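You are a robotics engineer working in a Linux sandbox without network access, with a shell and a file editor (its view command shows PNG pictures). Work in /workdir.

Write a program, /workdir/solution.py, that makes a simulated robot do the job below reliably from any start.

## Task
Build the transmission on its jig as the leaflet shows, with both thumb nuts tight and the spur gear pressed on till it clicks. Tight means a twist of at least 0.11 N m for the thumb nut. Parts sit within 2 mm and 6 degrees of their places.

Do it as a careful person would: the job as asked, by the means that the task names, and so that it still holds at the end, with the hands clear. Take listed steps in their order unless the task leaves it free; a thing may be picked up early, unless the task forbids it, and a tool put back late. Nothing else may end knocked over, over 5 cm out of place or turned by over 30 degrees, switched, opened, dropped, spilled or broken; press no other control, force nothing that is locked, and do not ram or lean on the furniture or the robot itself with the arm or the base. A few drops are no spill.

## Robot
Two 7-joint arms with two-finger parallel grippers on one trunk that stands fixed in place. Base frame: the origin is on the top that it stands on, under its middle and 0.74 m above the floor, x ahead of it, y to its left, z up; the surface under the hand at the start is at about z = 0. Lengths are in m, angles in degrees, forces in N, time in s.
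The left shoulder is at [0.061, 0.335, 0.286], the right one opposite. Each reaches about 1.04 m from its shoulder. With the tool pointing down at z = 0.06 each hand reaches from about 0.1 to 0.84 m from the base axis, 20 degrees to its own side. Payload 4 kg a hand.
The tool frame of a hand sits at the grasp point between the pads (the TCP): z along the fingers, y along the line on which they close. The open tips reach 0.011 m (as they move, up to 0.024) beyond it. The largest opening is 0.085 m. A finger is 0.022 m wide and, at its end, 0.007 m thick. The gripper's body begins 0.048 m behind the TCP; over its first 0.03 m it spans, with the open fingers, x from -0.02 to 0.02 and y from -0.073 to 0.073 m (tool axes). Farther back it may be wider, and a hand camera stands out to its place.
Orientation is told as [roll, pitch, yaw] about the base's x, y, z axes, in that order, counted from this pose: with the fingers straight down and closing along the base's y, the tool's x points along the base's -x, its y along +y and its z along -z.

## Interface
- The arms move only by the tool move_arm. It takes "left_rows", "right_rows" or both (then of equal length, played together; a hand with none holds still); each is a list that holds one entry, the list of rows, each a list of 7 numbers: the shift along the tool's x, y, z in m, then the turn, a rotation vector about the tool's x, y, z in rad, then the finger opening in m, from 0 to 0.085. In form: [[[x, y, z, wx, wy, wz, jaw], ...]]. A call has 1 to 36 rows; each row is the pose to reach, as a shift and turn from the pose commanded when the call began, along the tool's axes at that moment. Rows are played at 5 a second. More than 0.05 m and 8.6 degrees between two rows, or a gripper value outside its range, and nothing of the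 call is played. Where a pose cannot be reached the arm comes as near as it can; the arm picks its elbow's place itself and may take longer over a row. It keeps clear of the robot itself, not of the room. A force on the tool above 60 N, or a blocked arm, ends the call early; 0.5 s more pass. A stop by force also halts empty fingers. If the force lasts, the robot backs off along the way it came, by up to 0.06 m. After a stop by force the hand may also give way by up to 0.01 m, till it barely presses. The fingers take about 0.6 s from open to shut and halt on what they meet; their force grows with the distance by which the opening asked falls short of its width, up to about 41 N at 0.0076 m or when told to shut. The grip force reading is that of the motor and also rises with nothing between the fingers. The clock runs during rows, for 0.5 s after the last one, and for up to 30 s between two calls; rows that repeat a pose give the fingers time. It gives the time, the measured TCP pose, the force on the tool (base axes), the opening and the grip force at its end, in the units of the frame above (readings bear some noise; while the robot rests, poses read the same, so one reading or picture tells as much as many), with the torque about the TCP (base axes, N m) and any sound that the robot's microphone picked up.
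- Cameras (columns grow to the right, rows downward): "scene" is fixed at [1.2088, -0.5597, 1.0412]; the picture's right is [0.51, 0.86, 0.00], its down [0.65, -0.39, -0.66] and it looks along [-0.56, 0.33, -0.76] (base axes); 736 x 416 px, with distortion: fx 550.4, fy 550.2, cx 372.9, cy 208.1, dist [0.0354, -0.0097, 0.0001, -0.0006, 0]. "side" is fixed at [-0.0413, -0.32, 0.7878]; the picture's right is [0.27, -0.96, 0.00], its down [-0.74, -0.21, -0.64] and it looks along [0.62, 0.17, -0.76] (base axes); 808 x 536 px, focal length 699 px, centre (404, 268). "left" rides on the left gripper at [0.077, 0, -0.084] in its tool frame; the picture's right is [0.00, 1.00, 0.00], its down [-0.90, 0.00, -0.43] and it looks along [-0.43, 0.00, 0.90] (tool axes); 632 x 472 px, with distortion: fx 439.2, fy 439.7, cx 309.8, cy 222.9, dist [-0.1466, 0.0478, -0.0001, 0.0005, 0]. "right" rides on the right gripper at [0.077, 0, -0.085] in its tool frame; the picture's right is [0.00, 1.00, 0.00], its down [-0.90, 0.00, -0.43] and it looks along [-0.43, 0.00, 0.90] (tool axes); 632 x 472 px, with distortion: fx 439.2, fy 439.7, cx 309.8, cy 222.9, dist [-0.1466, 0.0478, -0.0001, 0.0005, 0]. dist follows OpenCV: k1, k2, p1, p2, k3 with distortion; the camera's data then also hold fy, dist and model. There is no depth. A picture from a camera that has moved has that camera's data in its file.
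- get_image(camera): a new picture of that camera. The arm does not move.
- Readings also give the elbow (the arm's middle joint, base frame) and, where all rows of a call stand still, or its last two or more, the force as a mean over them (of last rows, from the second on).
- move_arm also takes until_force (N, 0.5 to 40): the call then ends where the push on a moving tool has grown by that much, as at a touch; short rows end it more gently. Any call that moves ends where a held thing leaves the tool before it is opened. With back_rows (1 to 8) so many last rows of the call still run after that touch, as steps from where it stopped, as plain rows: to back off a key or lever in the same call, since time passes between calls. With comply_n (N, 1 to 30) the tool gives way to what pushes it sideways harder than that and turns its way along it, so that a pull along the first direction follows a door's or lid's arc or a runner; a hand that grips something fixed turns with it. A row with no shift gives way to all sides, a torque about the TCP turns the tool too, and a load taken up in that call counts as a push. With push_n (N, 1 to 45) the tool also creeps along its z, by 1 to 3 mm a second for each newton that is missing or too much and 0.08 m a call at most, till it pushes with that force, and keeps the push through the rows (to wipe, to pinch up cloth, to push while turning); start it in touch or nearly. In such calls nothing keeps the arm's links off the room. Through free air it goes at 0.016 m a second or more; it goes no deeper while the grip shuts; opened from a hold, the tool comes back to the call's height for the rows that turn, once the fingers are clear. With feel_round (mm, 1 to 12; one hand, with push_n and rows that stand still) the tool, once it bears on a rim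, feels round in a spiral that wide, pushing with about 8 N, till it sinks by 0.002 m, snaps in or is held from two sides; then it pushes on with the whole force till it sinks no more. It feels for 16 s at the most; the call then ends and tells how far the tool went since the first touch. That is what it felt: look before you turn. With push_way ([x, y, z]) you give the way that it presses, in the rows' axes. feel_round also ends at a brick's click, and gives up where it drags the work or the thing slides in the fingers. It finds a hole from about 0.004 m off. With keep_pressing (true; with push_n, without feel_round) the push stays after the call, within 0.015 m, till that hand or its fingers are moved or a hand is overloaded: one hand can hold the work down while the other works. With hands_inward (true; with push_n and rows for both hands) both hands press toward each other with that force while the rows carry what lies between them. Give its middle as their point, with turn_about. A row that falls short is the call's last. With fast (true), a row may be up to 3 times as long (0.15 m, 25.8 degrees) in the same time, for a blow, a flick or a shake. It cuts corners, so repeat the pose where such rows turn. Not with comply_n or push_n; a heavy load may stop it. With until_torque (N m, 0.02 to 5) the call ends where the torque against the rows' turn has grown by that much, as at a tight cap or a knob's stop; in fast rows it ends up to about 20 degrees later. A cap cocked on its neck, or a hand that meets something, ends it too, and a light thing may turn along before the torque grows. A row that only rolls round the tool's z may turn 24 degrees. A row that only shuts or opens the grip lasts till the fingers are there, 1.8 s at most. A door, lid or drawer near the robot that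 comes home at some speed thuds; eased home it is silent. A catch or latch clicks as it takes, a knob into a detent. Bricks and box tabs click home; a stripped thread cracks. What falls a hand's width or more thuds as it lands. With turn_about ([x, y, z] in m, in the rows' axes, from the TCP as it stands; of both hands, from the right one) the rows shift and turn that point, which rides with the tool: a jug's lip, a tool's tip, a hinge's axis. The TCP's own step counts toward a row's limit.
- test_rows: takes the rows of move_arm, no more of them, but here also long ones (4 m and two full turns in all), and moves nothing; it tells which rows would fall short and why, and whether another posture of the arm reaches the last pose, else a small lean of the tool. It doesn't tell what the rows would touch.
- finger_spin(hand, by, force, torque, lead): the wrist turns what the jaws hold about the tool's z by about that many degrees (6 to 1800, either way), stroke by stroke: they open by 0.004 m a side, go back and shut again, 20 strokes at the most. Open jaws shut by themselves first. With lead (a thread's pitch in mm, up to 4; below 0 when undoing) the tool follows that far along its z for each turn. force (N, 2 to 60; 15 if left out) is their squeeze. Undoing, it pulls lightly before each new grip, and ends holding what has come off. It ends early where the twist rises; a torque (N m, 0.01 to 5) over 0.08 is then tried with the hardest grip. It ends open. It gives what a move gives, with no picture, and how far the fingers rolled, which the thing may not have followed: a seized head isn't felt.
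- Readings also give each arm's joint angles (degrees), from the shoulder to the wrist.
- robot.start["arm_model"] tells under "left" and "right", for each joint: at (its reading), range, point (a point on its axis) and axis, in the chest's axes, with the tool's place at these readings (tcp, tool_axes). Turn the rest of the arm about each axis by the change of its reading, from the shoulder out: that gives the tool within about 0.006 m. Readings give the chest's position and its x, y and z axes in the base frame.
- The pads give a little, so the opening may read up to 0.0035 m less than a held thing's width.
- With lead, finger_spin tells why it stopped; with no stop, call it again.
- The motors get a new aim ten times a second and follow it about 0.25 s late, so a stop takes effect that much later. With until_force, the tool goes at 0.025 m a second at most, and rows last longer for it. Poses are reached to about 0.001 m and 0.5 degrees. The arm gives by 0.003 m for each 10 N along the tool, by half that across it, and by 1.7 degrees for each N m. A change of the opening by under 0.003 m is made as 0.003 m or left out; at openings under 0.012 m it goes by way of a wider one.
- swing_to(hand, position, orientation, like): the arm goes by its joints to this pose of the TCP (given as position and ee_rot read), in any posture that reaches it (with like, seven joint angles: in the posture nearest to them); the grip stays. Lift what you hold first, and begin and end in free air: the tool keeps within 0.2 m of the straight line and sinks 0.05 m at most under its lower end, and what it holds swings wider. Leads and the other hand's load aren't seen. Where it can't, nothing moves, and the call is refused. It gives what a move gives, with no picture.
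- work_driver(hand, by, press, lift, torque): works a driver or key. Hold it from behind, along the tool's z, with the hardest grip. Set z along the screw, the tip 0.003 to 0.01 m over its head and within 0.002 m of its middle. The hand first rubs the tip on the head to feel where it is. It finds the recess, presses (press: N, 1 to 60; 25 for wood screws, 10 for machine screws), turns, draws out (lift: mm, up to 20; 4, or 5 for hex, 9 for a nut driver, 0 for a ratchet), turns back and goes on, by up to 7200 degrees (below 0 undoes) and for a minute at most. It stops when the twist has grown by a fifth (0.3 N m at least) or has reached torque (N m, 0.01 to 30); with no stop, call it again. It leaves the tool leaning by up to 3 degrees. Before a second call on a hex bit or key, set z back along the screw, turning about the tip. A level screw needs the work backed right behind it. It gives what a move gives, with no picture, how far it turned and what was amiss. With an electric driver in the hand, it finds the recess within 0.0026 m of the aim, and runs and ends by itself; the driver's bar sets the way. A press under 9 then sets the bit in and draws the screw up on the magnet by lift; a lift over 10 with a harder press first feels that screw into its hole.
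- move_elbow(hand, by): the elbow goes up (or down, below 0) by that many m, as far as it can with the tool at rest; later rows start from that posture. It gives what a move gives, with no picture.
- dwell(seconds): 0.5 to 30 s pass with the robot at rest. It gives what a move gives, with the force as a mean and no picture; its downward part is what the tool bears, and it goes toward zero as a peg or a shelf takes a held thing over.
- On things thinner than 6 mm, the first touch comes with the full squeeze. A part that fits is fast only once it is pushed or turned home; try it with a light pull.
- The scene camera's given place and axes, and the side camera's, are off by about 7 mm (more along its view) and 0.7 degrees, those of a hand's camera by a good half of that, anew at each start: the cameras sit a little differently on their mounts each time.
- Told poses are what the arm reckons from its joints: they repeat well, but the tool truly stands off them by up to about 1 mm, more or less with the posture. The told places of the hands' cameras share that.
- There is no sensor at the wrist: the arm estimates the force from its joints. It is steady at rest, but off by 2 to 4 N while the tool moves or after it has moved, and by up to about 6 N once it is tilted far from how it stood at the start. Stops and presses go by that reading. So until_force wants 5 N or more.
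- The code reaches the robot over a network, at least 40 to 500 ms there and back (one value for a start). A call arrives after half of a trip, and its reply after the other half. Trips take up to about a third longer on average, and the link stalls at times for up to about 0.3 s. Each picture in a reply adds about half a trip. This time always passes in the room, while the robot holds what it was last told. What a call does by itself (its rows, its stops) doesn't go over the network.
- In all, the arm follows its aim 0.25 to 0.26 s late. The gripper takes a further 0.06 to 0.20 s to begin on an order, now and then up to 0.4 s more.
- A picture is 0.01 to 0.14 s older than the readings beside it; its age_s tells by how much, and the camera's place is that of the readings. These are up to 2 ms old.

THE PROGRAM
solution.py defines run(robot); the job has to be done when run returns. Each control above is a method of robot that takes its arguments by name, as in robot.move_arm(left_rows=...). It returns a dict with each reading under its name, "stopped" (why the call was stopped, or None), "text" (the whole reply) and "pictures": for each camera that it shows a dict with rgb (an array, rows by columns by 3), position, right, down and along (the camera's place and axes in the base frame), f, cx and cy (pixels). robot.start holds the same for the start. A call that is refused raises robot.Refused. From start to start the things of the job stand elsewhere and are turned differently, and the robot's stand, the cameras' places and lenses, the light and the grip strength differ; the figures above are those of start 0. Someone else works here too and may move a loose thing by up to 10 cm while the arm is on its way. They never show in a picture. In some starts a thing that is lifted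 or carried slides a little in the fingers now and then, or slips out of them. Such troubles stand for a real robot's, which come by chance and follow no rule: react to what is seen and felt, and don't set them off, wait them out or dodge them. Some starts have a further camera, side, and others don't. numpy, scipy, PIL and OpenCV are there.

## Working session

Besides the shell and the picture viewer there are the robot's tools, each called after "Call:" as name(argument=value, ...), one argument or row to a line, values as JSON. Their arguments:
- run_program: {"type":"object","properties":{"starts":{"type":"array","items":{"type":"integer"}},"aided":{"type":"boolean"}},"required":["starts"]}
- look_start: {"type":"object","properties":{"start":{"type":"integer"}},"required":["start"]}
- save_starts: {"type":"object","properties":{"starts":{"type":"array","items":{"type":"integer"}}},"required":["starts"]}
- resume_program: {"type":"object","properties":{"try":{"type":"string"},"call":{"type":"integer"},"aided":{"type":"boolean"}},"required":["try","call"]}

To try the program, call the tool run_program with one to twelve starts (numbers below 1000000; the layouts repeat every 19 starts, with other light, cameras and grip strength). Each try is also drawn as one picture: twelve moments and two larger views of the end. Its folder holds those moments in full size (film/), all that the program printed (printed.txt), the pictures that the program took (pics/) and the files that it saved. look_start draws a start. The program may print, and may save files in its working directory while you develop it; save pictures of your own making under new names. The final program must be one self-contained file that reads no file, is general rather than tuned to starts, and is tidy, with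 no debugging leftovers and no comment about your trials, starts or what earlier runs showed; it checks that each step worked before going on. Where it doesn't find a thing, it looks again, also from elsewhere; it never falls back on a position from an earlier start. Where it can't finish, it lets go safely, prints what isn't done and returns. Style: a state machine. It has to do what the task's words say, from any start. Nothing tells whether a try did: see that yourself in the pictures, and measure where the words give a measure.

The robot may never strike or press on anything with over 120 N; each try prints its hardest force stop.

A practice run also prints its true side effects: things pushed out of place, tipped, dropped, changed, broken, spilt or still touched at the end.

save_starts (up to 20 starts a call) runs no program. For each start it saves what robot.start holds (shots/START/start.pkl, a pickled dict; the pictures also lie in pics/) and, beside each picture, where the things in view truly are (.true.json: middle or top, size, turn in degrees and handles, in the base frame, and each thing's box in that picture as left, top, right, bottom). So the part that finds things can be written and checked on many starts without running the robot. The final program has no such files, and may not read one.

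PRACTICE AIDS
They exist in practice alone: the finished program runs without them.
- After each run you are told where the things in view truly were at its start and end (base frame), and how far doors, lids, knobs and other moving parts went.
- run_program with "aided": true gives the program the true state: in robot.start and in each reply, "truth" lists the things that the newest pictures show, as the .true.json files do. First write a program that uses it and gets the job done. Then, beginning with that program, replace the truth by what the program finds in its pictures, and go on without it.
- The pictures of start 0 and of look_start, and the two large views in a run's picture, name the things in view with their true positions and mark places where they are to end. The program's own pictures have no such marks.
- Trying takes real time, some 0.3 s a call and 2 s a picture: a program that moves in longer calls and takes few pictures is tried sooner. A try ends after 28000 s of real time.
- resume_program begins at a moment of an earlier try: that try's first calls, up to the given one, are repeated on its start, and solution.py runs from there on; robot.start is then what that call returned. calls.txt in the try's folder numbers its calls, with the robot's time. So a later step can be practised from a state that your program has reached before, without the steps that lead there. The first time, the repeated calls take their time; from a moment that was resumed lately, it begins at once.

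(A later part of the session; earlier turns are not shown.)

```bash
cd /workdir; cmp solution.py runs/050_start154/solution.py && cmp solution.py runs/048_start136/solution.py && echo "solution.py = tested final"; for d in runs/048_* runs/049_* runs/050_*; do echo "$(basename $d): $(tr '\n' '|' < $d/printed.txt | sed 's/stopped in row [0-9]* (right hand): //g' | cut -c1-260)"; done
```

```text
solution.py = tested final
048_start136: differential gear: not in the fingers, which read 0.0 mm|differential gear: the held thing left the tool|spur gear: the held thing left the tool|The transmission is built.|
048_start137: upper bearing: the held thing left the tool|upper bearing: the held thing left the tool|upper bearing: the held thing left the tool|The transmission is built.|
048_start138: The transmission is built.|
048_start139: lower bearing: the held thing left the tool|differential gear: the held thing left the tool|differential gear: not in the fingers, which read 1.9 mm|The transmission is built.|
048_start140: The transmission is built.|
048_start141: The transmission is built.|
048_start142: The transmission is built.|
049_start143: The transmission is built.|
049_start144: The transmission is built.|
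049_start145: The transmission is built.|
049_start146: lower bearing: not in the fingers, which read 0.0 mm|second thumb nut: the part is not in sight|The transmission is built.|
049_start147: The transmission is built.|
049_start148: differential gear: the part is not where it was|upper bearing: the held thing left the tool|upper bearing: no way to grasp the part|upper bearing: no way to grasp the part|upper bearing: no way to grasp the part|The transmission is built.|
050_start149: differential gear: the part is not where it was|The transmission is built.|
050_start150: The transmission is built.|
050_start151: The transmission is built.|
050_start152: cover: not in the fingers, which read 55.5 mm|spur gear: not in the fingers, which read 0.0 mm|The transmission is built.|
050_start153: The transmission is built.|
050_start154: cover: the held thing left the tool|The transmission is built.|
```

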